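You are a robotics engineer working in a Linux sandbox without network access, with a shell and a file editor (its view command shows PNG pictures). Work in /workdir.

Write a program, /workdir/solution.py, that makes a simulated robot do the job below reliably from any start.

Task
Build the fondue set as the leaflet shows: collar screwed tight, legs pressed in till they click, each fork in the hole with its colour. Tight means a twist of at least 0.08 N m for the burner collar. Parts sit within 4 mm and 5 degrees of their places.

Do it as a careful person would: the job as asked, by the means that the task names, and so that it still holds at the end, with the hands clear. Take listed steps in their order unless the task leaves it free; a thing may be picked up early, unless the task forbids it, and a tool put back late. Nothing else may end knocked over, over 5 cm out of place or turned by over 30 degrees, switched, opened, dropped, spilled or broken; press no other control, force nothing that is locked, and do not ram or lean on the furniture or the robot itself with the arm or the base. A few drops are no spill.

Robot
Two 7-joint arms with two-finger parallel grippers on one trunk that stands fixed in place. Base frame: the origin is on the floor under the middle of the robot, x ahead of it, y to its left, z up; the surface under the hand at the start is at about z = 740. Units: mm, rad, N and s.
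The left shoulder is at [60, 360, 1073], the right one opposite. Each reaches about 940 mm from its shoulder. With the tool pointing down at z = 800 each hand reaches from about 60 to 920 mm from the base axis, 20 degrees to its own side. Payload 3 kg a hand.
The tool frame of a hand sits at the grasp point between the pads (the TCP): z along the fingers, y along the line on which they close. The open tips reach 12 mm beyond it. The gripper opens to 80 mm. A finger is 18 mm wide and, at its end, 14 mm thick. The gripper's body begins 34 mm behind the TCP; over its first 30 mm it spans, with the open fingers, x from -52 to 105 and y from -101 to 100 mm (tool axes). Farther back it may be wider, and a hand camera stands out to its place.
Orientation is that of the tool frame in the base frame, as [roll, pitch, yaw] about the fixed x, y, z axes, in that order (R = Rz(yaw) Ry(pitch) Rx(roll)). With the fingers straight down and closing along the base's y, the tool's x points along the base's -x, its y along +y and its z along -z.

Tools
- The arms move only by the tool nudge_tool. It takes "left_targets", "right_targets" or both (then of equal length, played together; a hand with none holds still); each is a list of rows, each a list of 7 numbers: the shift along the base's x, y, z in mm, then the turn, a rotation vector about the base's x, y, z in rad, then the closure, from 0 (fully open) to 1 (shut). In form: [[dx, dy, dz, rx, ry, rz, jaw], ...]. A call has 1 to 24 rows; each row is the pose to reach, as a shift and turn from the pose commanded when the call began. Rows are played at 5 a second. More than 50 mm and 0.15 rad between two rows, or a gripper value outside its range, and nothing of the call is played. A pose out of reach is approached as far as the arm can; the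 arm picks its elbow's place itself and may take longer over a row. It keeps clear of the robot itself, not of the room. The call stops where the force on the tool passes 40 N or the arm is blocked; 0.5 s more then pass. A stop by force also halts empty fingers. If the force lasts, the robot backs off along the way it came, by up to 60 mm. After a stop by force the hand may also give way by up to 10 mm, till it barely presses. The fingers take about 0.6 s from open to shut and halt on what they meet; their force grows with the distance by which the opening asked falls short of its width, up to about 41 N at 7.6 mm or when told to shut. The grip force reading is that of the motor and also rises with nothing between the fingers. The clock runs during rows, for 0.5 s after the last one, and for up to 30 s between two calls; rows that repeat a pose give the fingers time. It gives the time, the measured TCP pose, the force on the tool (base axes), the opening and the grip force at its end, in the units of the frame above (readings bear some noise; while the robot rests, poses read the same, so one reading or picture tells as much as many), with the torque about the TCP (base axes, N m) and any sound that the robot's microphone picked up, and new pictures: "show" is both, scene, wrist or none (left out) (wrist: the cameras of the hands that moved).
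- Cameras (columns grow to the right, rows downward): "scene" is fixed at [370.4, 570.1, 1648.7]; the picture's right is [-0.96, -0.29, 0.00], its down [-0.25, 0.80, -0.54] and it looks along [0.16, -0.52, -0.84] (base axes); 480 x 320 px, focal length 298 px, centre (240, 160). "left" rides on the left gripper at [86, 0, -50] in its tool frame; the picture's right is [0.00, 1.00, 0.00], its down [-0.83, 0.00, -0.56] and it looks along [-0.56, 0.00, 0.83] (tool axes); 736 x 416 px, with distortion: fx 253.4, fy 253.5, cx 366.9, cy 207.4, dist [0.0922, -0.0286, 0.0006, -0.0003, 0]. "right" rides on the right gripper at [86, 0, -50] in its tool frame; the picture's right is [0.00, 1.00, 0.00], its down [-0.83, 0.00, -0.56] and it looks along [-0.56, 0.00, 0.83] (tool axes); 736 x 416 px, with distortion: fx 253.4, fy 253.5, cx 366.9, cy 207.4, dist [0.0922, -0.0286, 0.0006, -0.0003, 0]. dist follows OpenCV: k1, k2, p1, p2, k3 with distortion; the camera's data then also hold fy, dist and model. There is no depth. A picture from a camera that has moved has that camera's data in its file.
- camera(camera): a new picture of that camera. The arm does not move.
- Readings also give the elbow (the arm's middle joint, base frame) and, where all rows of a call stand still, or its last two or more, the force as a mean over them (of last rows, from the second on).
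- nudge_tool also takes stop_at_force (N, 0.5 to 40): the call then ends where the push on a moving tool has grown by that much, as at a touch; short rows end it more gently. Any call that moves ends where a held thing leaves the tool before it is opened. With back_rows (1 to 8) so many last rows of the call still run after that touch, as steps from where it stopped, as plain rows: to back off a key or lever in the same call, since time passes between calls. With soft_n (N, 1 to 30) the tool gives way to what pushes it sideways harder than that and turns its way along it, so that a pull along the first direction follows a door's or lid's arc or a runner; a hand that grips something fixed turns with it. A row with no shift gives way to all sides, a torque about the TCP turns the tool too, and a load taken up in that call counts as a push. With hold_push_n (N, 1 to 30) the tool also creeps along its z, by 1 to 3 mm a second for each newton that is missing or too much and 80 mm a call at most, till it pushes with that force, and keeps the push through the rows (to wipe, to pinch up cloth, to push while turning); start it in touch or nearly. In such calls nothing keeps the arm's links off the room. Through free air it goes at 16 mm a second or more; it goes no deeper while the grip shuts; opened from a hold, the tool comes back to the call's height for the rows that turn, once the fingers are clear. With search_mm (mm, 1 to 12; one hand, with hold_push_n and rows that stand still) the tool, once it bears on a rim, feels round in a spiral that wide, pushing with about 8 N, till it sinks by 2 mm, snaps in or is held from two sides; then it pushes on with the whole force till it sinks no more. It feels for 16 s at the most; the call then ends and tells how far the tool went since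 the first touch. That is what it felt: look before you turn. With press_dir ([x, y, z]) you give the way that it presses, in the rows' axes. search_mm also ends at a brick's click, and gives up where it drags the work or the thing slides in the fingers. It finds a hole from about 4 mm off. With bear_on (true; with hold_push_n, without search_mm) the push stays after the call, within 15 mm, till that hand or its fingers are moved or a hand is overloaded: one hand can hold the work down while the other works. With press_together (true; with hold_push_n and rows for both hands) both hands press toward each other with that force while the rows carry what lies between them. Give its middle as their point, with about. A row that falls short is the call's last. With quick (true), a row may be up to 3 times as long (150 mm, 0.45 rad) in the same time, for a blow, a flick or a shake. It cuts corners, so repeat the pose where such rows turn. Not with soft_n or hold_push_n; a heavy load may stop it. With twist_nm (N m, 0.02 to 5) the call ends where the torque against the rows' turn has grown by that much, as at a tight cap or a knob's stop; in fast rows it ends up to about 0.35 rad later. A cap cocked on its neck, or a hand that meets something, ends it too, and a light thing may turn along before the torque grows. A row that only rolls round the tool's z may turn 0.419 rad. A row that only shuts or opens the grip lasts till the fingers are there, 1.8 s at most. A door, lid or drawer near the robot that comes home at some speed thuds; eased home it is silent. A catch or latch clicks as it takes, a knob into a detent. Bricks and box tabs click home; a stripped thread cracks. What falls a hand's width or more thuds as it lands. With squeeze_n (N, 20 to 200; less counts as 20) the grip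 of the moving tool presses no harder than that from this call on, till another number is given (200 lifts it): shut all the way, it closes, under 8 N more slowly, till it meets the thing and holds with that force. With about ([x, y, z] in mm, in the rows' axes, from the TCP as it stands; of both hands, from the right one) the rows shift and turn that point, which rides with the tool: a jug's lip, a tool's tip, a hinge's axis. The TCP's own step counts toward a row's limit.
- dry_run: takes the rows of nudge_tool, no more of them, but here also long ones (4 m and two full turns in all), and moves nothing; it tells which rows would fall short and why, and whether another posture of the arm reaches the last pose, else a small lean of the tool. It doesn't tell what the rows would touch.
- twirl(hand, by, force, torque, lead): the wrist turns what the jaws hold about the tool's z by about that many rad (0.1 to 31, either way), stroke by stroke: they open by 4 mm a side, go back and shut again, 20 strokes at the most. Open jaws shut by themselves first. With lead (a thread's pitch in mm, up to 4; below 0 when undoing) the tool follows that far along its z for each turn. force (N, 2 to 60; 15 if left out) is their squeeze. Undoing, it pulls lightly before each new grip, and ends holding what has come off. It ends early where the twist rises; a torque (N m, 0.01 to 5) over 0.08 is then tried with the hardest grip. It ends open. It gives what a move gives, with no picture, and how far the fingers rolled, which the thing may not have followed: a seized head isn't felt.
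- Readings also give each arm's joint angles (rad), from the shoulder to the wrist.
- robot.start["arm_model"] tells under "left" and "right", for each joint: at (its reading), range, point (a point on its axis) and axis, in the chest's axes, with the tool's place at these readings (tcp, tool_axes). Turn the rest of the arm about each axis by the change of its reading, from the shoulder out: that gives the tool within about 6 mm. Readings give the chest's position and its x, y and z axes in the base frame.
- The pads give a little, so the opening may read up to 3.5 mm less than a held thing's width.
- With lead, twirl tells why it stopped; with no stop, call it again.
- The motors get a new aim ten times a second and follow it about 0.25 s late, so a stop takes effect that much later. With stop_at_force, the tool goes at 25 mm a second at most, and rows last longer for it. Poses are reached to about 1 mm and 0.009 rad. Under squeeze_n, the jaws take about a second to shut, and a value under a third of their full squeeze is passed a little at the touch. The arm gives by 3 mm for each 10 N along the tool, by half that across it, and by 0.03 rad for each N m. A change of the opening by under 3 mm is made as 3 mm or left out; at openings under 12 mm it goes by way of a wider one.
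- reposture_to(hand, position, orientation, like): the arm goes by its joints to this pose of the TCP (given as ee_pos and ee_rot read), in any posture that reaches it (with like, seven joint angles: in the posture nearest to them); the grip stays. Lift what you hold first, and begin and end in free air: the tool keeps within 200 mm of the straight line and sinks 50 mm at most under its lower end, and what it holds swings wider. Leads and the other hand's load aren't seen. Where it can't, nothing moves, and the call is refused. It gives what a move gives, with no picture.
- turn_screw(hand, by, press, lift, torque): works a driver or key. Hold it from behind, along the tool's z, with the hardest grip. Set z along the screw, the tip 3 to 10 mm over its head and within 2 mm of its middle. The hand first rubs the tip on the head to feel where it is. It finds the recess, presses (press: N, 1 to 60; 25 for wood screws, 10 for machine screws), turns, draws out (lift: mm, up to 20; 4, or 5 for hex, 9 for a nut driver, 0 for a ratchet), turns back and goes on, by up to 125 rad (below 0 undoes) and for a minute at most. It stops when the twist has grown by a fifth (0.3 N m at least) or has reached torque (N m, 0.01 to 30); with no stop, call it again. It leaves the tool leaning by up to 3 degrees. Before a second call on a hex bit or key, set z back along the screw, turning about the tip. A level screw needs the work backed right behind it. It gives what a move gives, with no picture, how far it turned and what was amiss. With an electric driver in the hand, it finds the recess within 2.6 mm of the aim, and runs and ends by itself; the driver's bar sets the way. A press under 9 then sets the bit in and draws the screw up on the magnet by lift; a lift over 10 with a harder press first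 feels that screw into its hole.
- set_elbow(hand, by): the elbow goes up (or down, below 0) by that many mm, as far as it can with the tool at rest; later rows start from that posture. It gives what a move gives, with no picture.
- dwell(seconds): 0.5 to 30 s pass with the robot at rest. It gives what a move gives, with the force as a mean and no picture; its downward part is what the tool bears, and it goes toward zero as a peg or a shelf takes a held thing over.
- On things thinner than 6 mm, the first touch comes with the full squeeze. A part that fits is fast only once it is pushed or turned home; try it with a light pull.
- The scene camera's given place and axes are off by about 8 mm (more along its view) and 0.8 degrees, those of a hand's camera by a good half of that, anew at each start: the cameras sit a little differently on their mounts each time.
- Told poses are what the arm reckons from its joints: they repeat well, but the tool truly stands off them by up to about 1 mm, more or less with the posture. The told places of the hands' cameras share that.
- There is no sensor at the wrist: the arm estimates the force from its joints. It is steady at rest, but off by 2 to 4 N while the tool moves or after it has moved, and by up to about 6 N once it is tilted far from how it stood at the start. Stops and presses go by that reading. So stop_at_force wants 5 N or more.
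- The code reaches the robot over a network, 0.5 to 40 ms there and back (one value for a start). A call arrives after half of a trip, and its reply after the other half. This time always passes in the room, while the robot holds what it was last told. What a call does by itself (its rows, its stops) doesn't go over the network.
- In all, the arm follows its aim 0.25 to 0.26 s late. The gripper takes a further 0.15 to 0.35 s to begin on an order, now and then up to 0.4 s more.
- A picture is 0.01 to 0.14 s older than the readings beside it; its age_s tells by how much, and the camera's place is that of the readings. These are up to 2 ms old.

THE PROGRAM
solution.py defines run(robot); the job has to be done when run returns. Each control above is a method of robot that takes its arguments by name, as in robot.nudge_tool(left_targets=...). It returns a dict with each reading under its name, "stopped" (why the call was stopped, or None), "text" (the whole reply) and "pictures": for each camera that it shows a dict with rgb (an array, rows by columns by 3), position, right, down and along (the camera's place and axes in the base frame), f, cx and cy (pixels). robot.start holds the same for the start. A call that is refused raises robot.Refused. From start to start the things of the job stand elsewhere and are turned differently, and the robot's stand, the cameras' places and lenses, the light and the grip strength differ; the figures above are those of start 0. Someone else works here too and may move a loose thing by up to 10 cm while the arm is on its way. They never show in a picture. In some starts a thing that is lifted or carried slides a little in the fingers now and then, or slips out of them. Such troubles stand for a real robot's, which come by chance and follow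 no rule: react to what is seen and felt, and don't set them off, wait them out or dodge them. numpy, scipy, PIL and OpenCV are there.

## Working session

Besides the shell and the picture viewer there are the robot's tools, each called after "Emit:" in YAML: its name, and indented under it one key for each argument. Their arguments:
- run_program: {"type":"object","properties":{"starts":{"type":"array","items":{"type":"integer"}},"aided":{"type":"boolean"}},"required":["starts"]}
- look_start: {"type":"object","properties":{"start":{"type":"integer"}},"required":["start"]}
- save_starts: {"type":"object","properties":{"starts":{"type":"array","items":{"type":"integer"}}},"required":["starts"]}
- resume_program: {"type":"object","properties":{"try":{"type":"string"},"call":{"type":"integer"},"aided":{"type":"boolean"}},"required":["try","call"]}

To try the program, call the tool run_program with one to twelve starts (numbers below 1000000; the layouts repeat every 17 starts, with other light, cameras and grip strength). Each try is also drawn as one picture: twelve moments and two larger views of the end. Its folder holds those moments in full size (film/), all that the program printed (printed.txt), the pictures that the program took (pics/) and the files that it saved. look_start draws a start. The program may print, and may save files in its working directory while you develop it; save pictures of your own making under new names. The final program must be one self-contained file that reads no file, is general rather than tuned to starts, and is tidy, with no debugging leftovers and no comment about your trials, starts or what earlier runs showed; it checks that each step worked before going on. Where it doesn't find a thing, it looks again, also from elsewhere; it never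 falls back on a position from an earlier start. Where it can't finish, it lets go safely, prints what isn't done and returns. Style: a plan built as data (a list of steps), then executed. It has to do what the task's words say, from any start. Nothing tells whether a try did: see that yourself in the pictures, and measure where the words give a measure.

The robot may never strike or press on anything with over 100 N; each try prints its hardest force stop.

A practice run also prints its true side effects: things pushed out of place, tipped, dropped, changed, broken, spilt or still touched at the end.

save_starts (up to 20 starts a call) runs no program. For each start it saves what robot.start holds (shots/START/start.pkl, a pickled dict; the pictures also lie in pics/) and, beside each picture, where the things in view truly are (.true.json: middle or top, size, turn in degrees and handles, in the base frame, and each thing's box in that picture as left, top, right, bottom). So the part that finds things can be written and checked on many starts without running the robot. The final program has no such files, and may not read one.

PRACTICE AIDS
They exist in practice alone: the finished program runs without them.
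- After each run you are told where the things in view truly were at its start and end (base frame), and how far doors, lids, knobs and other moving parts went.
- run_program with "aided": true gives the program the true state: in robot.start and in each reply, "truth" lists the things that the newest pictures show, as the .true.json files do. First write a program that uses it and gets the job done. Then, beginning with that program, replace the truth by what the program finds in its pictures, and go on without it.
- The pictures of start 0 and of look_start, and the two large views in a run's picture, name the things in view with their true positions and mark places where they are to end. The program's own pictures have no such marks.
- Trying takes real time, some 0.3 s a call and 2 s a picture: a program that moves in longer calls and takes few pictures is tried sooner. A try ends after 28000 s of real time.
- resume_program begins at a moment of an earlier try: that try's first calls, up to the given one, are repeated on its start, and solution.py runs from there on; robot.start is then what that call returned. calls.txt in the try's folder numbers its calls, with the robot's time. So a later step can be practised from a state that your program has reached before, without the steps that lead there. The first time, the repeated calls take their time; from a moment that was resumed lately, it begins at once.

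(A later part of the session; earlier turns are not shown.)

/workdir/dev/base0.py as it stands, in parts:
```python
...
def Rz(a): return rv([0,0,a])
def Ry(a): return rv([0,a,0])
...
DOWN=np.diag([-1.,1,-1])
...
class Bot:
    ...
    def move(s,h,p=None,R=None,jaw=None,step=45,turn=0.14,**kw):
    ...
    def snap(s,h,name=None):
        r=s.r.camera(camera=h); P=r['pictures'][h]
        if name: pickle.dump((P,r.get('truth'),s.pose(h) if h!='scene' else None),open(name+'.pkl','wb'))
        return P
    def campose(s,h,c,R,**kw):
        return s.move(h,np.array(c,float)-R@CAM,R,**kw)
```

Emit:
run_program:
  starts: [0]
  aided: true

```text
start 0: the program ran to its end; ended at 5 s after 7 calls; force stops 0; side effects: none; picture: runs/003_start0/film.png
truly, at the start (base frame, mm): fondue board middle [667.0, -30.0, 761.0], turned -89.0 degrees; burner bowl middle [495.0, -261.0, 753.0], turned -99.0 degrees; fuel cup middle [461.0, -187.0, 756.0], turned -175.0 degrees; snuffer middle [471.0, -9.0, 753.0], turned -75.0 degrees; pot ring middle [518.0, -458.0, 748.0], turned -22.0 degrees; cheese pot middle [766.0, -388.0, 778.0], turned 90.0 degrees; fork rail middle [745.0, 340.0, 762.0], turned -177.0 degrees; red dipping fork middle [531.0, 318.0, 760.0], turned -95.0 degrees; yellow dipping fork middle [540.0, 420.0, 760.0], turned -95.0 degrees; green dipping fork middle [526.0, 250.0, 760.0], turned -95.0 degrees; blue dipping fork middle [537.0, 386.0, 760.0], turned -95.0 degrees; white dipping fork middle [529.0, 284.0, 760.0], turned -95.0 degrees; purple dipping fork middle [534.0, 352.0, 760.0], turned -95.0 degrees; pickle bowl middle [826.0, 214.0, 761.0], turned -136.0 degrees; pickle bowl middle [846.0, 87.0, 761.0], turned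 131.0 degrees; pickle bowl middle [839.0, -168.0, 761.0], turned -43.0 degrees
truly, at the end (base frame, mm): fondue board middle [667.0, -30.0, 761.0], turned -89.0 degrees; burner bowl middle [495.0, -261.0, 753.0], turned -99.0 degrees; fuel cup middle [461.0, -187.0, 756.0], turned -175.0 degrees; snuffer middle [471.0, -9.0, 753.0], turned -75.0 degrees; pot ring middle [518.0, -458.0, 748.0], turned -22.0 degrees; cheese pot middle [766.0, -388.0, 778.0], turned 90.0 degrees; fork rail middle [745.0, 340.0, 762.0], turned -177.0 degrees; red dipping fork middle [531.0, 318.0, 760.0], turned -95.0 degrees; yellow dipping fork middle [540.0, 420.0, 760.0], turned -95.0 degrees; green dipping fork middle [526.0, 250.0, 760.0], turned -95.0 degrees; blue dipping fork middle [537.0, 386.0, 760.0], turned -95.0 degrees; white dipping fork middle [529.0, 284.0, 760.0], turned -95.0 degrees; purple dipping fork middle [534.0, 352.0, 760.0], turned -95.0 degrees; pickle bowl middle [826.0, 214.0, 761.0], turned -136.0 degrees; pickle bowl middle [846.0, 87.0, 761.0], turned 131.0 degrees; pickle bowl middle [839.0, -168.0, 761.0], turned -43.0 degrees
': [0.1, -0.4, 1073.1], 'chest axes': [[1.0, 0.0001, -0.0001], [-0.0001, 1.0, 0.0002], [0.0001, -0.0002, 1.0]], 'truth': [{'name': 'fondue board', 'centre': [667.0, -30.0, 761.0], 'size': [350.0, 210.0, 42.0], 'yaw': -89.0, 'tilt': 0, 'foot_top_z': [740.0, 782.0]}, {'name': 'burner bowl', 'centre': [495.0, -261.0, 753.0], 'size': [53.0, 112.0, 27.0], 'yaw': -99.0, 'tilt': 0, 'foot_top_z': [740.0, 767.0]}, {'name': 'fuel cup', 'centre': [461.0, -187.0, 756.0], 'size': [44.0, 44.0, 33.0], 'yaw': -175.0, 'tilt': 0, 'foot_top_z': [740.0, 773.0]}, {'name': 'snuffer', 'centre': [471.0, -9.0, 753.0], 'size': [35.0, 35.0, 26.0],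 'yaw': -75.0, 'tilt': 0, 'foot_top_z': [740.0, 766.0]}, {'name': 'pot ring', 'centre': [518.0, -458.0, 748.0], 'size': [152.0, 152.0, 17.0], 'yaw': -22.0, 'tilt': 0, 'foot_top_z': [740.0, 757.0]}, {'name': 'cheese pot', 'centre': [766.0, -388.0, 778.0], 'size': [144.0, 223.0, 76.0], 'yaw': 90.0, 'tilt': 0, 'foot_top_z': [740.0, 816.0]}, {'name': 'fork rail', 'centre': [745.0, 340.0, 762.0], 'size': [44.0, 200.0, 45.0], 'yaw': -177.0, 'tilt': 0, 'foot_top_z': [740.0, 785.0]}, {'name': 'red dipping fork', 'centre': [531.0, 318.0, 760.0], 'size': [13.0, 13.0, 215.0], 'yaw': -95.0, 'tilt': 90, 'foot_top_z': [752.0, 768.0]}, {'name': 'yellow dipping fork', 'centre': [540.0, 420.0, 760.0], 'size': [13.0, 13.0, 215.0], 'yaw': -95.0, 'tilt': 90, 'foot_top_z': [752.0, 768.0]}, {'name': 'green dipping fork', 'centre': [526.0, 250.0, 760.0], 'size': [13.0, 13.0, 215.0], 'yaw': -95.0, 'tilt': 90, 'foot_top_z': [752.0, 768.0]}, {'name': 'blue dipping fork', 'centre': [537.0, 386.0, 760.0], 'size': [13.0, 13.0, 215.0], 'yaw': -95.0, 'tilt': 90, 'foot_top_z': [752.0, 768.0]}, {'name': 'white dipping fork', 'centre': [529.0, 284.0, 760.0], 'size': [13.0, 13.0, 215.0], 'yaw': -95.0, 'tilt': 90, 'foot_top_z': [752.0, 768.0]}, {'name': 'purple dipping fork', 'centre': [534.0, 352.0, 760.0], 'size': [13.0, 13.0, 215.0], 'yaw': -95.0, 'tilt': 90, 'foot_top_z': [752.0, 768.0]}, {'name': 'pickle bowl', 'centre': [826.0, 214.0, 761.0], 'size': [56.0, 53.0, 42.0], 'yaw': -136.0, 'tilt': 0, 'foot_top_z': [740.0, 782.0]}, {'name': 'pickle bowl', 'centre': [846.0, 87.0, 761.0], 'size': [56.0, 53.0, 42.0], 'yaw': 131.0, 'tilt': 0, 'foot_top_z': [740.0, 782.0]}, {'name': 'pickle bowl', 'centre': [839.0, -168.0, 761.0], 'size': [56.0, 53.0, 42.0], 'yaw': -43.0, 'tilt': 0, 'foot_top_z': [740.0, 782.0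]}]}
taken dict_keys(['stopped', 'text', 'taken', 'truth', 'pictures'])
```

```bash
cd /workdir; ls -R runs/003_start0; cat runs/003_start0/calls.txt; cut -c1-1500 runs/003_start0/printed.txt | tail -n +2; python3 - <<'E'
import pickle,cv2,glob
for n in ['l0','l1']:
    f=glob.glob(f'runs/003_start0/**/{n}.pkl',recursive=True)[0]
    P=pickle.load(open(f,'rb'))[0]
    im=cv2.resize(P['rgb'][::-1,::-1,::-1],None,fx=2,fy=2,interpolation=cv2.INTER_CUBIC)
    cv2.imwrite(f'tmp/{n}.png',im)
E
```

```text
runs/003_start0:
calls.txt
film
film.png
l0.pkl
l1.pkl
pics
printed.txt
sc.pkl
solution.py

runs/003_start0/film:
00_0s.png
01_0s.png
02_0s.png
03_1s.png
04_1s.png
05_1s.png
06_1s.png
07_1s.png
08_1s.png
09_5s.png
10_5s.png
11_5s.png

runs/003_start0/pics:
000_left.json
000_left.png
000_right.json
000_right.png
000_scene.json
000_scene.png
002_scene.json
002_scene.png
004_right.json
004_right.png
006_right.json
006_right.png
007_right.json
007_right.png
1 1.4 s nudge_tool
2 1.4 s camera
3 3.4 s nudge_tool
4 3.4 s camera
5 4.7 s nudge_tool
6 4.7 s camera
7 4.7 s camera
t: 1.4
left_ee_pos: [469.2, 380.3, 1089.5]
left_ee_rot: [-3.138, -0.002, 3.14]
left_ft_force: [0.5, -1.6, 0.1]
left_moment: [0.17, 0.11, 0.09]
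left_opening: 79.9
left_gripper_force: 0.0
left_joint angles: [0.047, -0.436, -0.091, 2.47, -0.038, 1.11, -0.019]
left_elbow: [1.3, 369.9, 1394.0]
right_ee_pos: [489.8, -218.6, 998.2]
right_ee_rot: [-3.142, 0.0, -3.141]
right_ft_force: [0.3, -0.9, 0.2]
right_moment: [0.08, 0.07, 0.02]
right_opening: 79.9
right_gripper_force: 0.0
right_joint angles: [0.204, -0.187, 0.113, 2.484, 0.028, 0.845, 0.297]
right_elbow: [79.0, -345.9, 1399.1]
left joints allow a turn about the tool's z of: [4.538, -2.269]
chest position: [0.1, -0.4, 1073.1]
chest axes: [[1.0, 0.0001, -0.0001], [-0.0001, 1.0, 0.0002], [0.0001, -0.0002, 1.0]]
{'stopped': None, 't': 1.4, 'left_ee_pos': [469.2, 380.3, 1089.5], 'left_ee_rot': [-3.138, -0.002, 3.14], 'left_ft_force': [0.5, -1.6, 0.1], 'left_moment': [0.17, 0.11, 0.09], 'left_opening': 79.9, 'left_gripper_force': 0.0, 'left_joint angles': [0.047, -0.436, -0.091, 2.47, -0.038, 1.11, -0.019], 'left_elbow': [1.3, 369.9, 1394.0], 'right_ee_pos': [489.8, -218.6, 998.2], 'right_ee_rot': [-3.142, 0.0, -3.141], 'right_ft_force': [0.3, -0.9, 0.2], 'right_moment': [0.08, 0.07, 0.02], 'right_opening': 79.9, 'right_gripper_force': 0.0, 'right_joint angles': [0.204, -0.187, 0.113, 2.484, 0.028, 0.845, 0.297], 'right_elbow': [79.0, -345.9, 1399.1], "left joints allow a turn about the tool's z of": [4.538, -2.269], 'chest position': [0.1, -0.4, 1073.1], 'chest axes': [[1.0, 0.0001, -0.0001], [-0.0001, 1.0, 0.0002], [0.0001, -0.0002, 1.0]], 'truth': [{'name': 'fondue board', 'centre': [667.0, -30.0, 761.0], 'size': [350.0, 210.0, 42.0], 'yaw': -89.0, 'tilt': 0, 'foot_top_z': [740.0, 782.0]}, {'name': 'burner bowl', 'centre': [495.0, -261.0, 753.0], 'size': [53.0, 112.0, 27.0], 'yaw': -99.0, 'tilt': 0, 'foot_top_z': [740.0, 767.0]}, {'name': 'fuel cup', 'centre': [461.0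, -187.0, 756.0], 'size': [44.0, 44.0, 33.0], 'yaw': -175.0, 'tilt': 0, 'foot_top_z': [740.0, 773.0]}, {'name': 'snuffer', 'centre': [471.0, -9.0, 753.0], 'size': [35.0, 35.0, 26.0], 'yaw': -75.0, 'tilt': 0, 'foot_top_z': [740.0, 766.0]}, {'name': 'pot ring', 'centre': [518.0, -458.0, 748.0], 'size': [152.0, 152.0, 17.0]
taken dict_keys(['stopped', 'text', 'taken', 'truth', 'pictures'])
```

View /workdir/tmp/l1.png

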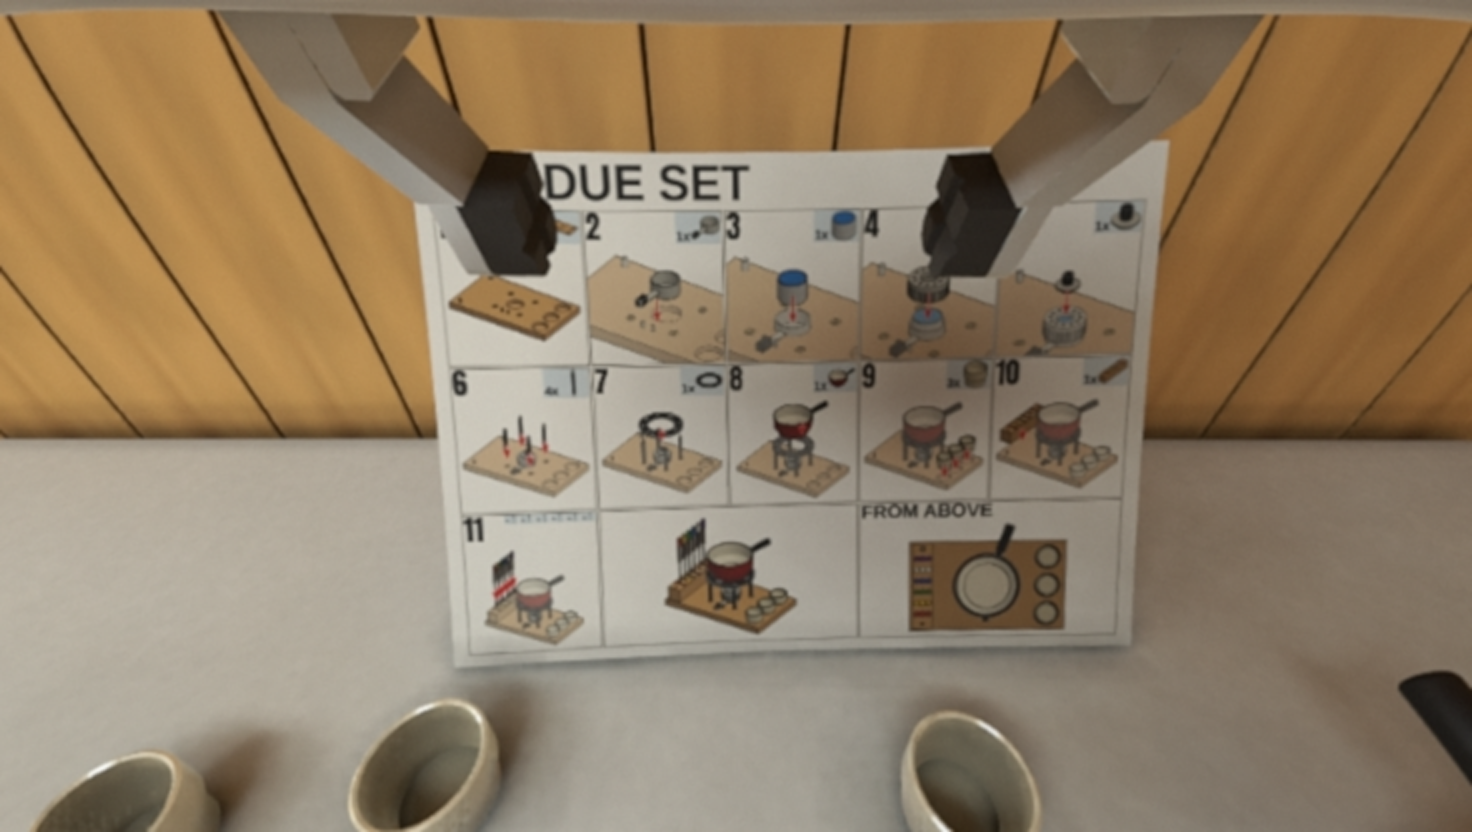

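View /workdir/runs/003_start0/film.png

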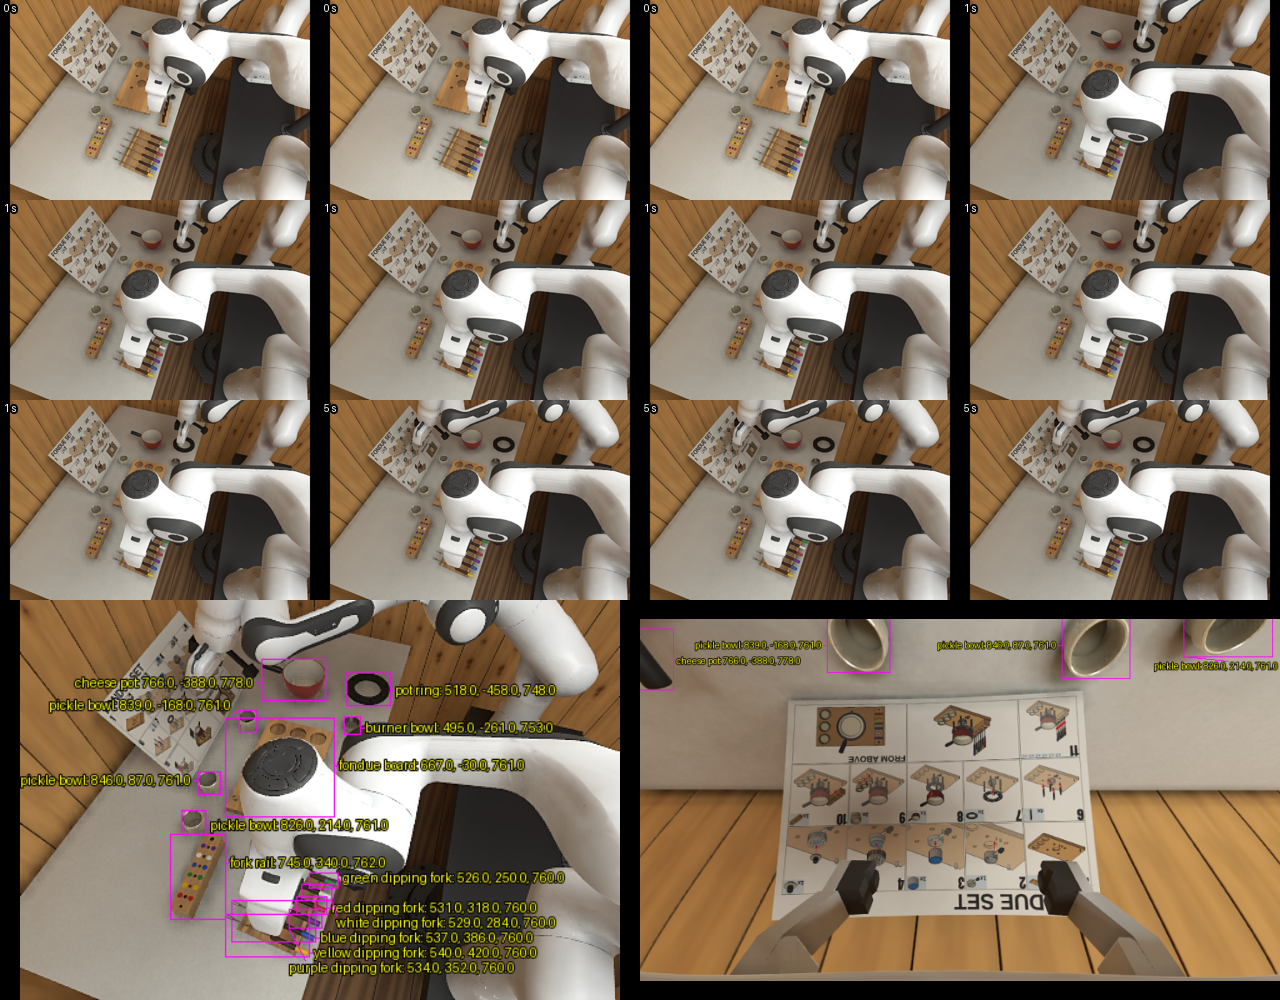

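```bash
cd /workdir; cat > dev/cam0.py <<'E'
import numpy as np, cv2, pickle, glob
class Cam:
    def __init__(s,P):
        s.rgb=P['rgb']; s.c=np.array(P['position'],float)
        M=np.array([P['right'],P['down'],P['along']],float); u,_,v=np.linalg.svd(M); s.R=u@v
        s.K=np.array([[P['f'],0,P['cx']],[0,P.get('fy',P['f']),P['cy']],[0,0,1.]]); s.d=np.array(P.get('dist',np.zeros(5)),float)
    def proj(s,X):
        X=np.asarray(X,float); q=(X-s.c)@s.R.T; x=q[...,0]/q[...,2]; y=q[...,1]/q[...,2]
        k1,k2,p1,p2,k3=s.d; r2=x*x+y*y; g=1+k1*r2+k2*r2*r2+k3*r2**3
        xd=x*g+2*p1*x*y+p2*(r2+2*x*x); yd=y*g+p1*(r2+2*y*y)+2*p2*x*y
        return np.stack([s.K[0,0]*xd+s.K[0,2],s.K[1,1]*yd+s.K[1,2]],-1)
    def ray(s,uv):
        uv=np.asarray(uv,float); n=cv2.undistortPointsIter(uv.reshape(-1,1,2),s.K,s.d,None,None,(3,50,1e-9)).reshape(-1,2)
        return (np.c_[n,np.ones(len(n))]@s.R).reshape(*uv.shape[:-1],3)
    def hit(s,uv,z):
        d=s.ray(uv); return s.c+d*((z-s.c[2])/d[...,2:3])
    def plane(s,o,ex,ey,w,h,res):
        u,v=np.meshgrid((np.arange(int(w/res))+.5)*res-w/2,(np.arange(int(h/res))+.5)*res-h/2)
        X=np.asarray(o,float)+u[...,None]*np.asarray(ex,float)+v[...,None]*np.asarray(ey,float); m=s.proj(X).astype(np.float32)
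        return cv2.remap(s.rgb,m[...,0],m[...,1],cv2.INTER_CUBIC)
def load(run,n):
    d=pickle.load(open(glob.glob(f'/workdir/runs/{run}*/{n}.pkl')[0],'rb')); c=Cam(d[0]); c.truth=d[1]; c.pose=d[2]; return c
def save(n,im): cv2.imwrite(f'/workdir/tmp/{n}.png',im[...,::-1])
E
cd dev; python3 - <<'E'
from cam0 import *
a=load('003','l1'); b=load('003','l0')
f=lambda x,y:[735.5-x/2+.25,415.5-y/2+.25]
bl,br=a.hit([f(455,668),f(1131,645)],740); print(bl,br)
e=(br-bl)/np.linalg.norm(br-bl)
d=a.ray(f(1168,141)); t=((br-a.c)@e)/(d@e); print(a.c+t*d)
E
```

```text
[917.10100245 110.38420438 740.        ] [ 933.86955143 -304.66641084  740.        ]
[1080.08603467 -298.75908732  998.11321444]
```

```bash
cd /workdir; cat > dev/e2.py <<'E'
def look(b,h,name,tgt,dist,tilt=0.,yaw=0.):
    R=Rz(yaw)@Ry(tilt)@DOWN
    c=np.array(tgt,float)-dist*(R@ALONG)
    b.campose(h,c,R); b.move(h); b.snap(h,name)
def run(robot):
    b=Bot(robot)
    b.move('left',[470,450,1090])
    o=np.array([933.9,-304.7,740]); ey=np.array([-0.04,1,0]); up=np.array([0.493,0.02,0.87])
    b.move('right',[650,-200,1100])
    for i,(u,v) in enumerate([(100,210),(100,120),(100,50),(210,60),(210,130),(210,210)]):
        look(b,'right',f'lf{i}',o+u*ey+v*up,140,-0.45)
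    b.move('right',[650,-200,1050],DOWN)
    for n,t,d in [('pot',[766,-400,790],230),('ring',[518,-458,750],170),('bowl',[495,-261,755],140),('cup',[461,-187,760],135),('collar',[470,-100,760],135),('snuf',[471,-20,755],135),('pb',[839,-168,770],135),('boardR',[667,-130,762],170),('boardC',[667,-30,762],170)]:
        b.move('right',[*b.cmd['right'][0][:2],930])
        b.move('right',[t[0],t[1],930],DOWN)
        look(b,'right',n+'_0',t,d+10,0.)
        if n not in('pb','pot'): look(b,'right',n+'_t',t,d,0.55)
        else: look(b,'right',n+'_t',t,d+10,0.25)
        if n not in ('boardR','boardC'): look(b,'right',n+'_s',t,d+25,-0.45)
    b.move('right',[500,-350,1050],DOWN)
    b.move('left',[650,200,1100])
    for i,(u,v) in enumerate([(330,210),(330,120),(330,50)]):
        look(b,'left',f'lf{i+6}',o+u*ey+v*up,150,-0.5)
    b.move('left',[650,200,1050],DOWN)
    for n,t,d in [('legs',[495,100,800],190),('boardL',[667,110,762],180),('rail',[745,340,780],150),('forks',[520,335,760],190)]:
        b.move('left',[*b.cmd['left'][0][:2],960])
        b.move('left',[t[0],t[1],960],DOWN)
        look(b,'left',n+'_0',t,d+10,0.)
        look(b,'left',n+'_t',t,d,0.55)
        look(b,'left',n+'_s',t,d+25,-0.45)
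E
cat dev/base0.py dev/e2.py > solution.py
```

```text
(no output)
```

Emit:
run_program:
  starts: [0]
  aided: true

```text
start 0: the program ran to its end; ended at 158 s after 170 calls; force stops 0; side effects: w leg block tipped; w leg0 on the floor; w leg1 on the floor; w leg2 on the floor; w leg3 on the floor; picture: runs/004_start0/film.png
truly, at the start (base frame, mm): fondue board middle [667.0, -30.0, 761.0], turned -89.0 degrees; burner bowl middle [495.0, -261.0, 753.0], turned -99.0 degrees; fuel cup middle [461.0, -187.0, 756.0], turned -175.0 degrees; snuffer middle [471.0, -9.0, 753.0], turned -75.0 degrees; pot ring middle [518.0, -458.0, 748.0], turned -22.0 degrees; cheese pot middle [766.0, -388.0, 778.0], turned 90.0 degrees; fork rail middle [745.0, 340.0, 762.0], turned -177.0 degrees; red dipping fork middle [531.0, 318.0, 760.0], turned -95.0 degrees; yellow dipping fork middle [540.0, 420.0, 760.0], turned -95.0 degrees; green dipping fork middle [526.0, 250.0, 760.0], turned -95.0 degrees; blue dipping fork middle [537.0, 386.0, 760.0], turned -95.0 degrees; white dipping fork middle [529.0, 284.0, 760.0], turned -95.0 degrees; purple dipping fork middle [534.0, 352.0, 760.0], turned -95.0 degrees; pickle bowl middle [826.0, 214.0, 761.0], turned -136.0 degrees; pickle bowl middle [846.0, 87.0, 761.0], turned 131.0 degrees; pickle bowl middle [839.0, -168.0, 761.0], turned -43.0 degrees
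truly, at the end (base frame, mm): fondue board middle [667.0, -30.0, 761.0], turned -89.0 degrees; burner bowl middle [495.0, -261.0, 753.0], turned -99.0 degrees; fuel cup middle [461.0, -187.0, 756.0], turned -175.0 degrees; snuffer middle [471.0, -9.0, 753.0], turned -75.0 degrees; pot ring middle [518.0, -458.0, 748.0], turned -22.0 degrees; cheese pot middle [766.0, -388.0, 778.0], turned 90.0 degrees; fork rail middle [745.0, 340.0, 762.0], turned -177.0 degrees; red dipping fork middle [531.0, 318.0, 760.0], turned -95.0 degrees; yellow dipping fork middle [540.0, 420.0, 760.0], turned -95.0 degrees; green dipping fork middle [526.0, 250.0, 760.0], turned -95.0 degrees; blue dipping fork middle [537.0, 386.0, 760.0], turned -95.0 degrees; white dipping fork middle [529.0, 284.0, 760.0], turned -95.0 degrees; purple dipping fork middle [534.0, 352.0, 760.0], turned -95.0 degrees; pickle bowl middle [826.0, 214.0, 761.0], turned -136.0 degrees; pickle bowl middle [846.0, 87.0, 761.0], turned 131.0 degrees; pickle bowl middle [839.0, -168.0, 761.0], turned -43.0 degrees
ipper_force: 0.1
left_joint angles: [0.339, 1.145, 0.024, 0.468, -0.14, 1.222, 0.377]
left_elbow: [362.9, 250.9, 1128.1]
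left hand out of reach, approached as far as the arm can: row 1 (row 1: the arm is stretched; short by 37.0 mm and 0.035 rad)
right_ee_pos: [499.9, -349.9, 1050.4]
right_ee_rot: [3.136, -0.003, 3.141]
right_ft_force: [1.6, -0.4, 0.6]
right_moment: [0.0, 0.11, 0.01]
right_opening: 79.9
right_gripper_force: 0.0
right_joint angles: [-1.314, -0.862, 1.155, 2.386, 0.805, 1.311, -0.607]
right_elbow: [78.2, -130.0, 1304.1]
left joints allow a turn about the tool's z of: [4.014, -1.745]
chest position: [0.0, -0.2, 1073.1]
chest axes: [[1.0, 0.0, 0.0], [0.0, 1.0, 0.0], [0.0, 0.0, 1.0]]
STOP None t: 115.5
left_ee_pos: [883.8, 67.8, 963.4]
left_ee_rot: [-3.14, 0.393, 3.14]
left_ft_force: [0.6, 0.3, 0.1]
left_moment: [-0.04, 0.18, 0.11]
left_opening: 79.9
left_gripper_force: 0.0
left_joint angles: [0.365, 1.243, 0.002, 0.469, -0.157, 1.063, 0.414]
left_elbow: [364.1, 243.9, 1096.0]
left hand out of reach, approached as far as the arm can: row 2 (row 2: the arm is stretched; short by 10.0 mm and 0.0 rad)
right_ee_pos: [499.8, -350.1, 1050.4]
right_ee_rot: [3.136, -0.003, 3.141]
right_ft_force: [2.0, 0.1, 1.0]
right_moment: [-0.06, 0.18, 0.03]
right_opening: 79.9
right_gripper_force: 0.1
right_joint angles: [-1.314, -0.862, 1.155, 2.386, 0.805, 1.309, -0.607]
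right_elbow: [78.2, -130.0, 1304.1]
left joints allow a turn about the tool's z of: [4.014, -1.745]
chest position: [0.1, -0.2, 1073.1]
chest axes: [[1.0, 0.0, 0.0], [0.0, 1.0, 0.0], [0.0, 0.0, 1.0]]
STOP None t: 144.5
left_ee_pos: [774.2, 340.0, 847.2]
left_ee_rot: [-3.141, -0.421, -3.142]
left_ft_force: [-1.4, -0.5, -0.5]
left_moment: [0.18, 0.03, -0.02]
left_opening: 79.9
left_gripper_force: 0.0
left_joint angles: [0.08, 1.276, -0.171, 0.55, 0.164, 1.744, -0.012]
left_elbow: [386.0, 348.0, 1086.8]
left hand out of reach, approached as far as the arm can: row 4 (row 4: the arm is stretched; short by 12.0 mm and 0.122 rad)
right_ee_pos: [500.1, -349.9, 1050.3]
right_ee_rot: [3.136, -0.003, 3.141]
right_ft_force: [0.5, 0.9, 1.1]
right_moment: [-0.15, 0.03, -0.06]
right_opening: 79.9
right_gripper_force: 0.1
right_joint angles: [-1.312, -0.857, 1.155, 2.386, 0.801, 1.306, -0.604]
right_elbow: [78.0, -131.0, 1305.1]
left joints allow a turn about the tool's z of: [3.665, -2.094]
chest position: [0.1, -0.1, 1073.1]
chest axes: [[1.0, 0.0001, -0.0001], [-0.0001, 1.0, -0.0001], [0.0001, 0.0001, 1.0]]
```

```bash
cd /workdir/dev; python3 - <<'E'
from cam0 import *
o=np.array([933.9,-304.7,740]); ey=np.array([-0.04,1,0]); ey/=np.linalg.norm(ey); up=np.array([0.493,0.02,0.87]); up/=np.linalg.norm(up)
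res=0.22
acc=0;W=0
for i in range(9):
    c=load('004',f'lf{i}')
    im=c.plane(o+210*ey+148*up,-ey,-up,430,305,res).astype(float)
    u,v=np.meshgrid((np.arange(im.shape[1])+.5)*res-215,(np.arange(im.shape[0])+.5)*res-152.5)
    X=o+210*ey+148*up-u[...,None]*ey-v[...,None]*up
    m=c.proj(X); d=np.linalg.norm(X-c.c,axis=-1)
    ok=(m[...,0]>2)&(m[...,0]<733)&(m[...,1]>2)&(m[...,1]<275)&(d<330)
    w=ok/d
    if i==0: best=w; out=im
    else:
        out=np.where((w>best)[...,None],im,out); best=np.maximum(best,w)
save('leaf',np.clip(out*1.25,0,255).astype(np.uint8))
E
```

```text
(no output)
```

View /workdir/tmp/leaf.png

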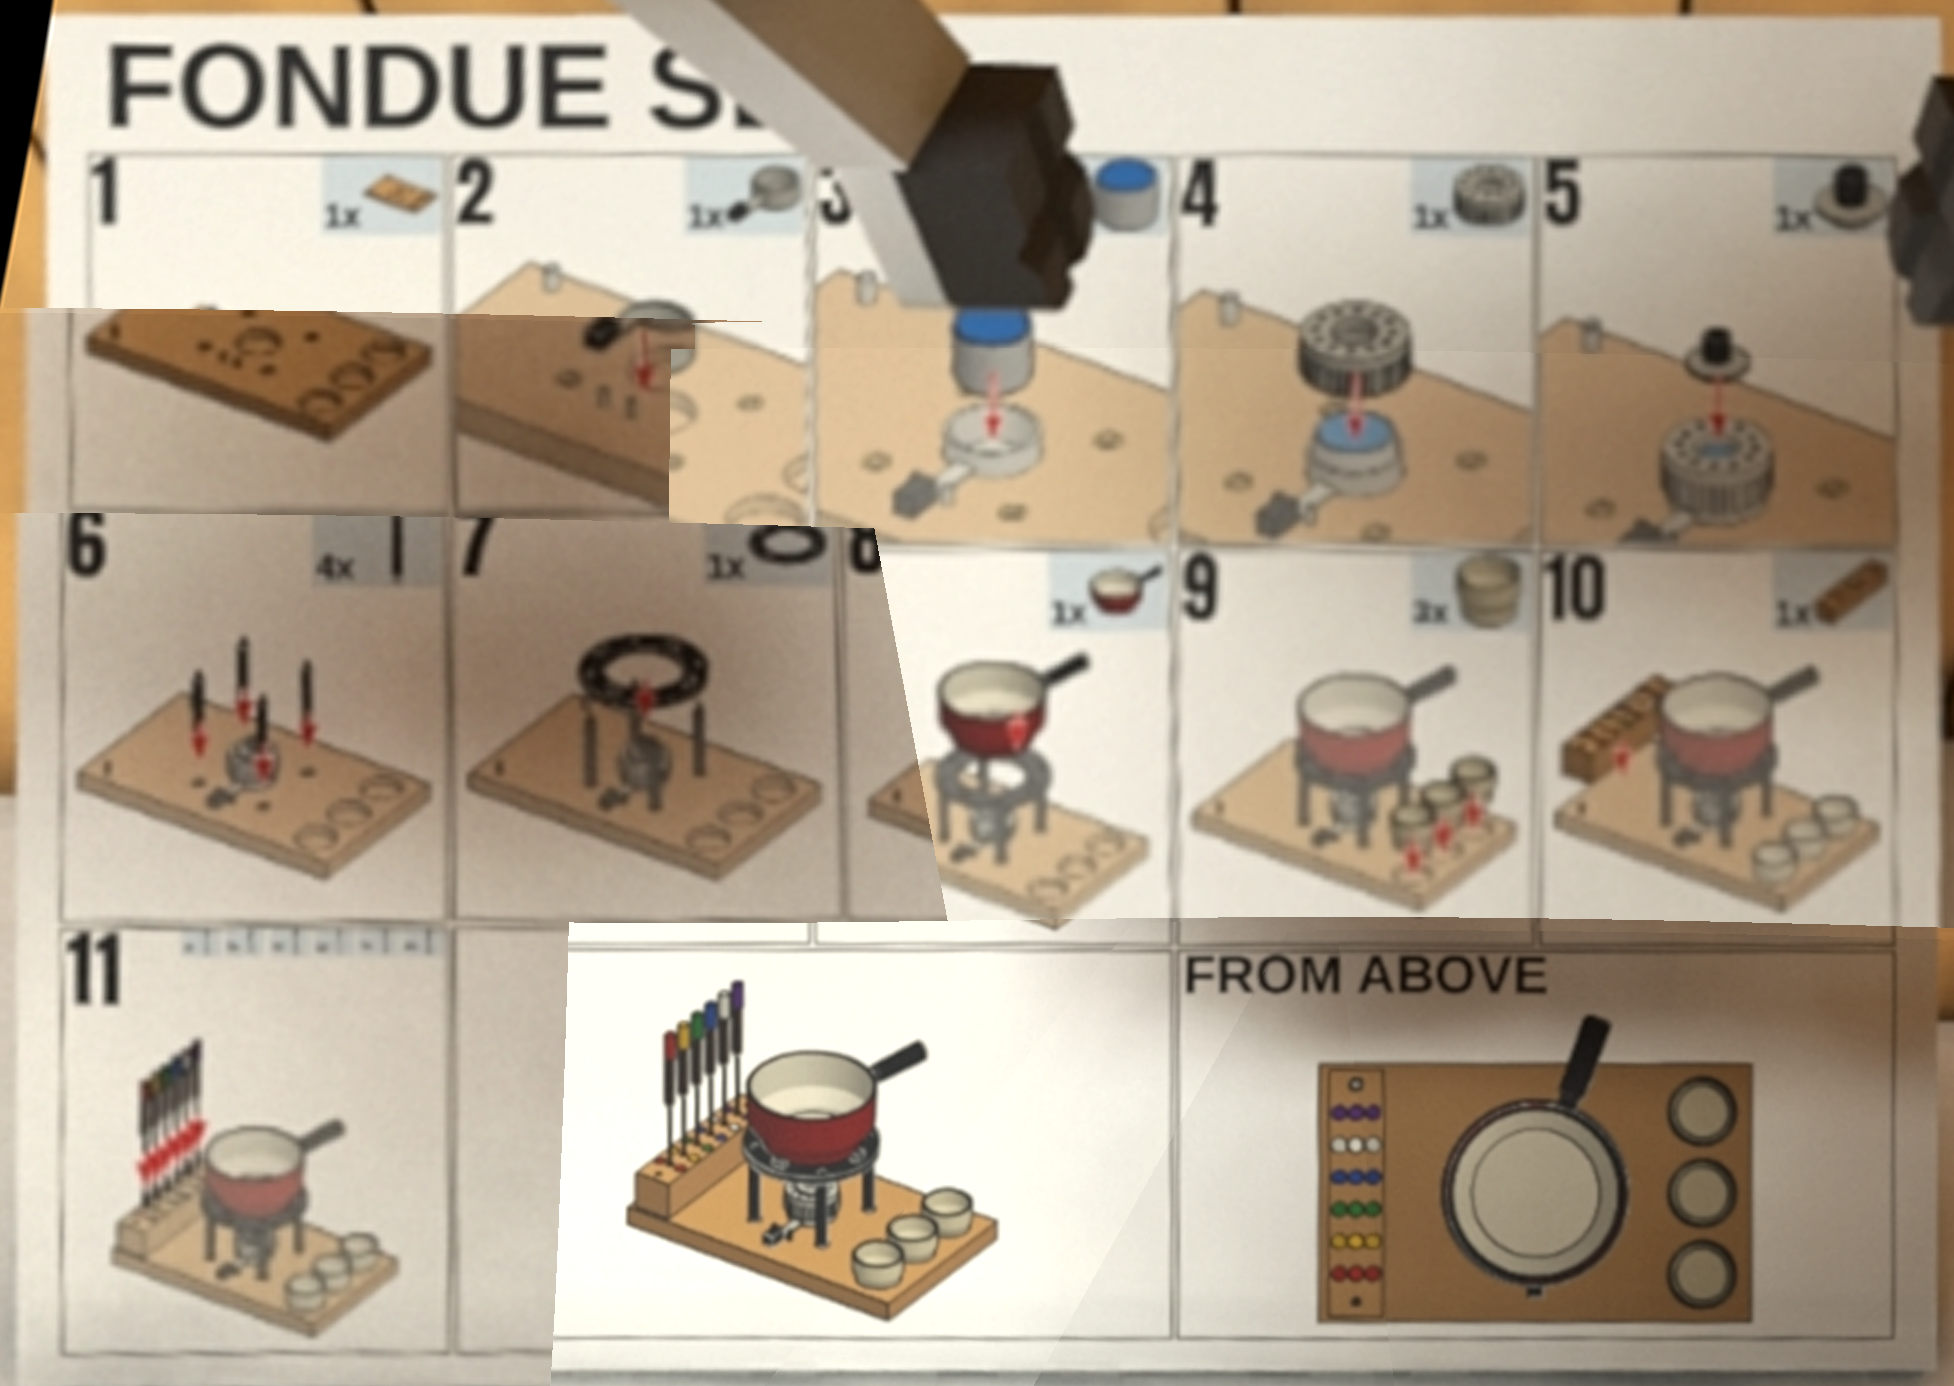

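```bash
cd /workdir/dev; python3 - <<'E'
from cam0 import *
def sheet(names,out,cols=3,crop=(168,40,568,340),s=1.6):
    ims=[]
    for n in names:
        try: im=load('004',n).rgb
        except Exception: im=np.zeros((416,736,3),np.uint8)
        im=im[crop[1]:crop[3],crop[0]:crop[2]][::-1,::-1]
        im=cv2.resize(im,None,fx=s,fy=s,interpolation=cv2.INTER_CUBIC); cv2.putText(im,n,(5,20),0,.7,(255,255,0),2); ims.append(im)
    while len(ims)%cols: ims.append(ims[0]*0)
    save(out,np.vstack([np.hstack(ims[i:i+cols]) for i in range(0,len(ims),cols)]))
sheet([n+v for n in ['pot','ring','pb'] for v in ['_0','_t','_s']],'s1')
sheet([n+v for n in ['bowl','cup','collar','snuf'] for v in ['_0','_t','_s']],'s2',crop=(248,110,488,290),s=2.4)
sheet(['boardR_0','boardR_t','boardC_0','boardC_t','boardL_0','boardL_t'],'s3',cols=2,crop=(68,0,668,360),s=1.5)
sheet([n+v for n in ['legs','rail','forks'] for v in ['_0','_t','_s']],'s4',crop=(128,20,608,380),s=1.35)
E
```

```text
(no output)
```

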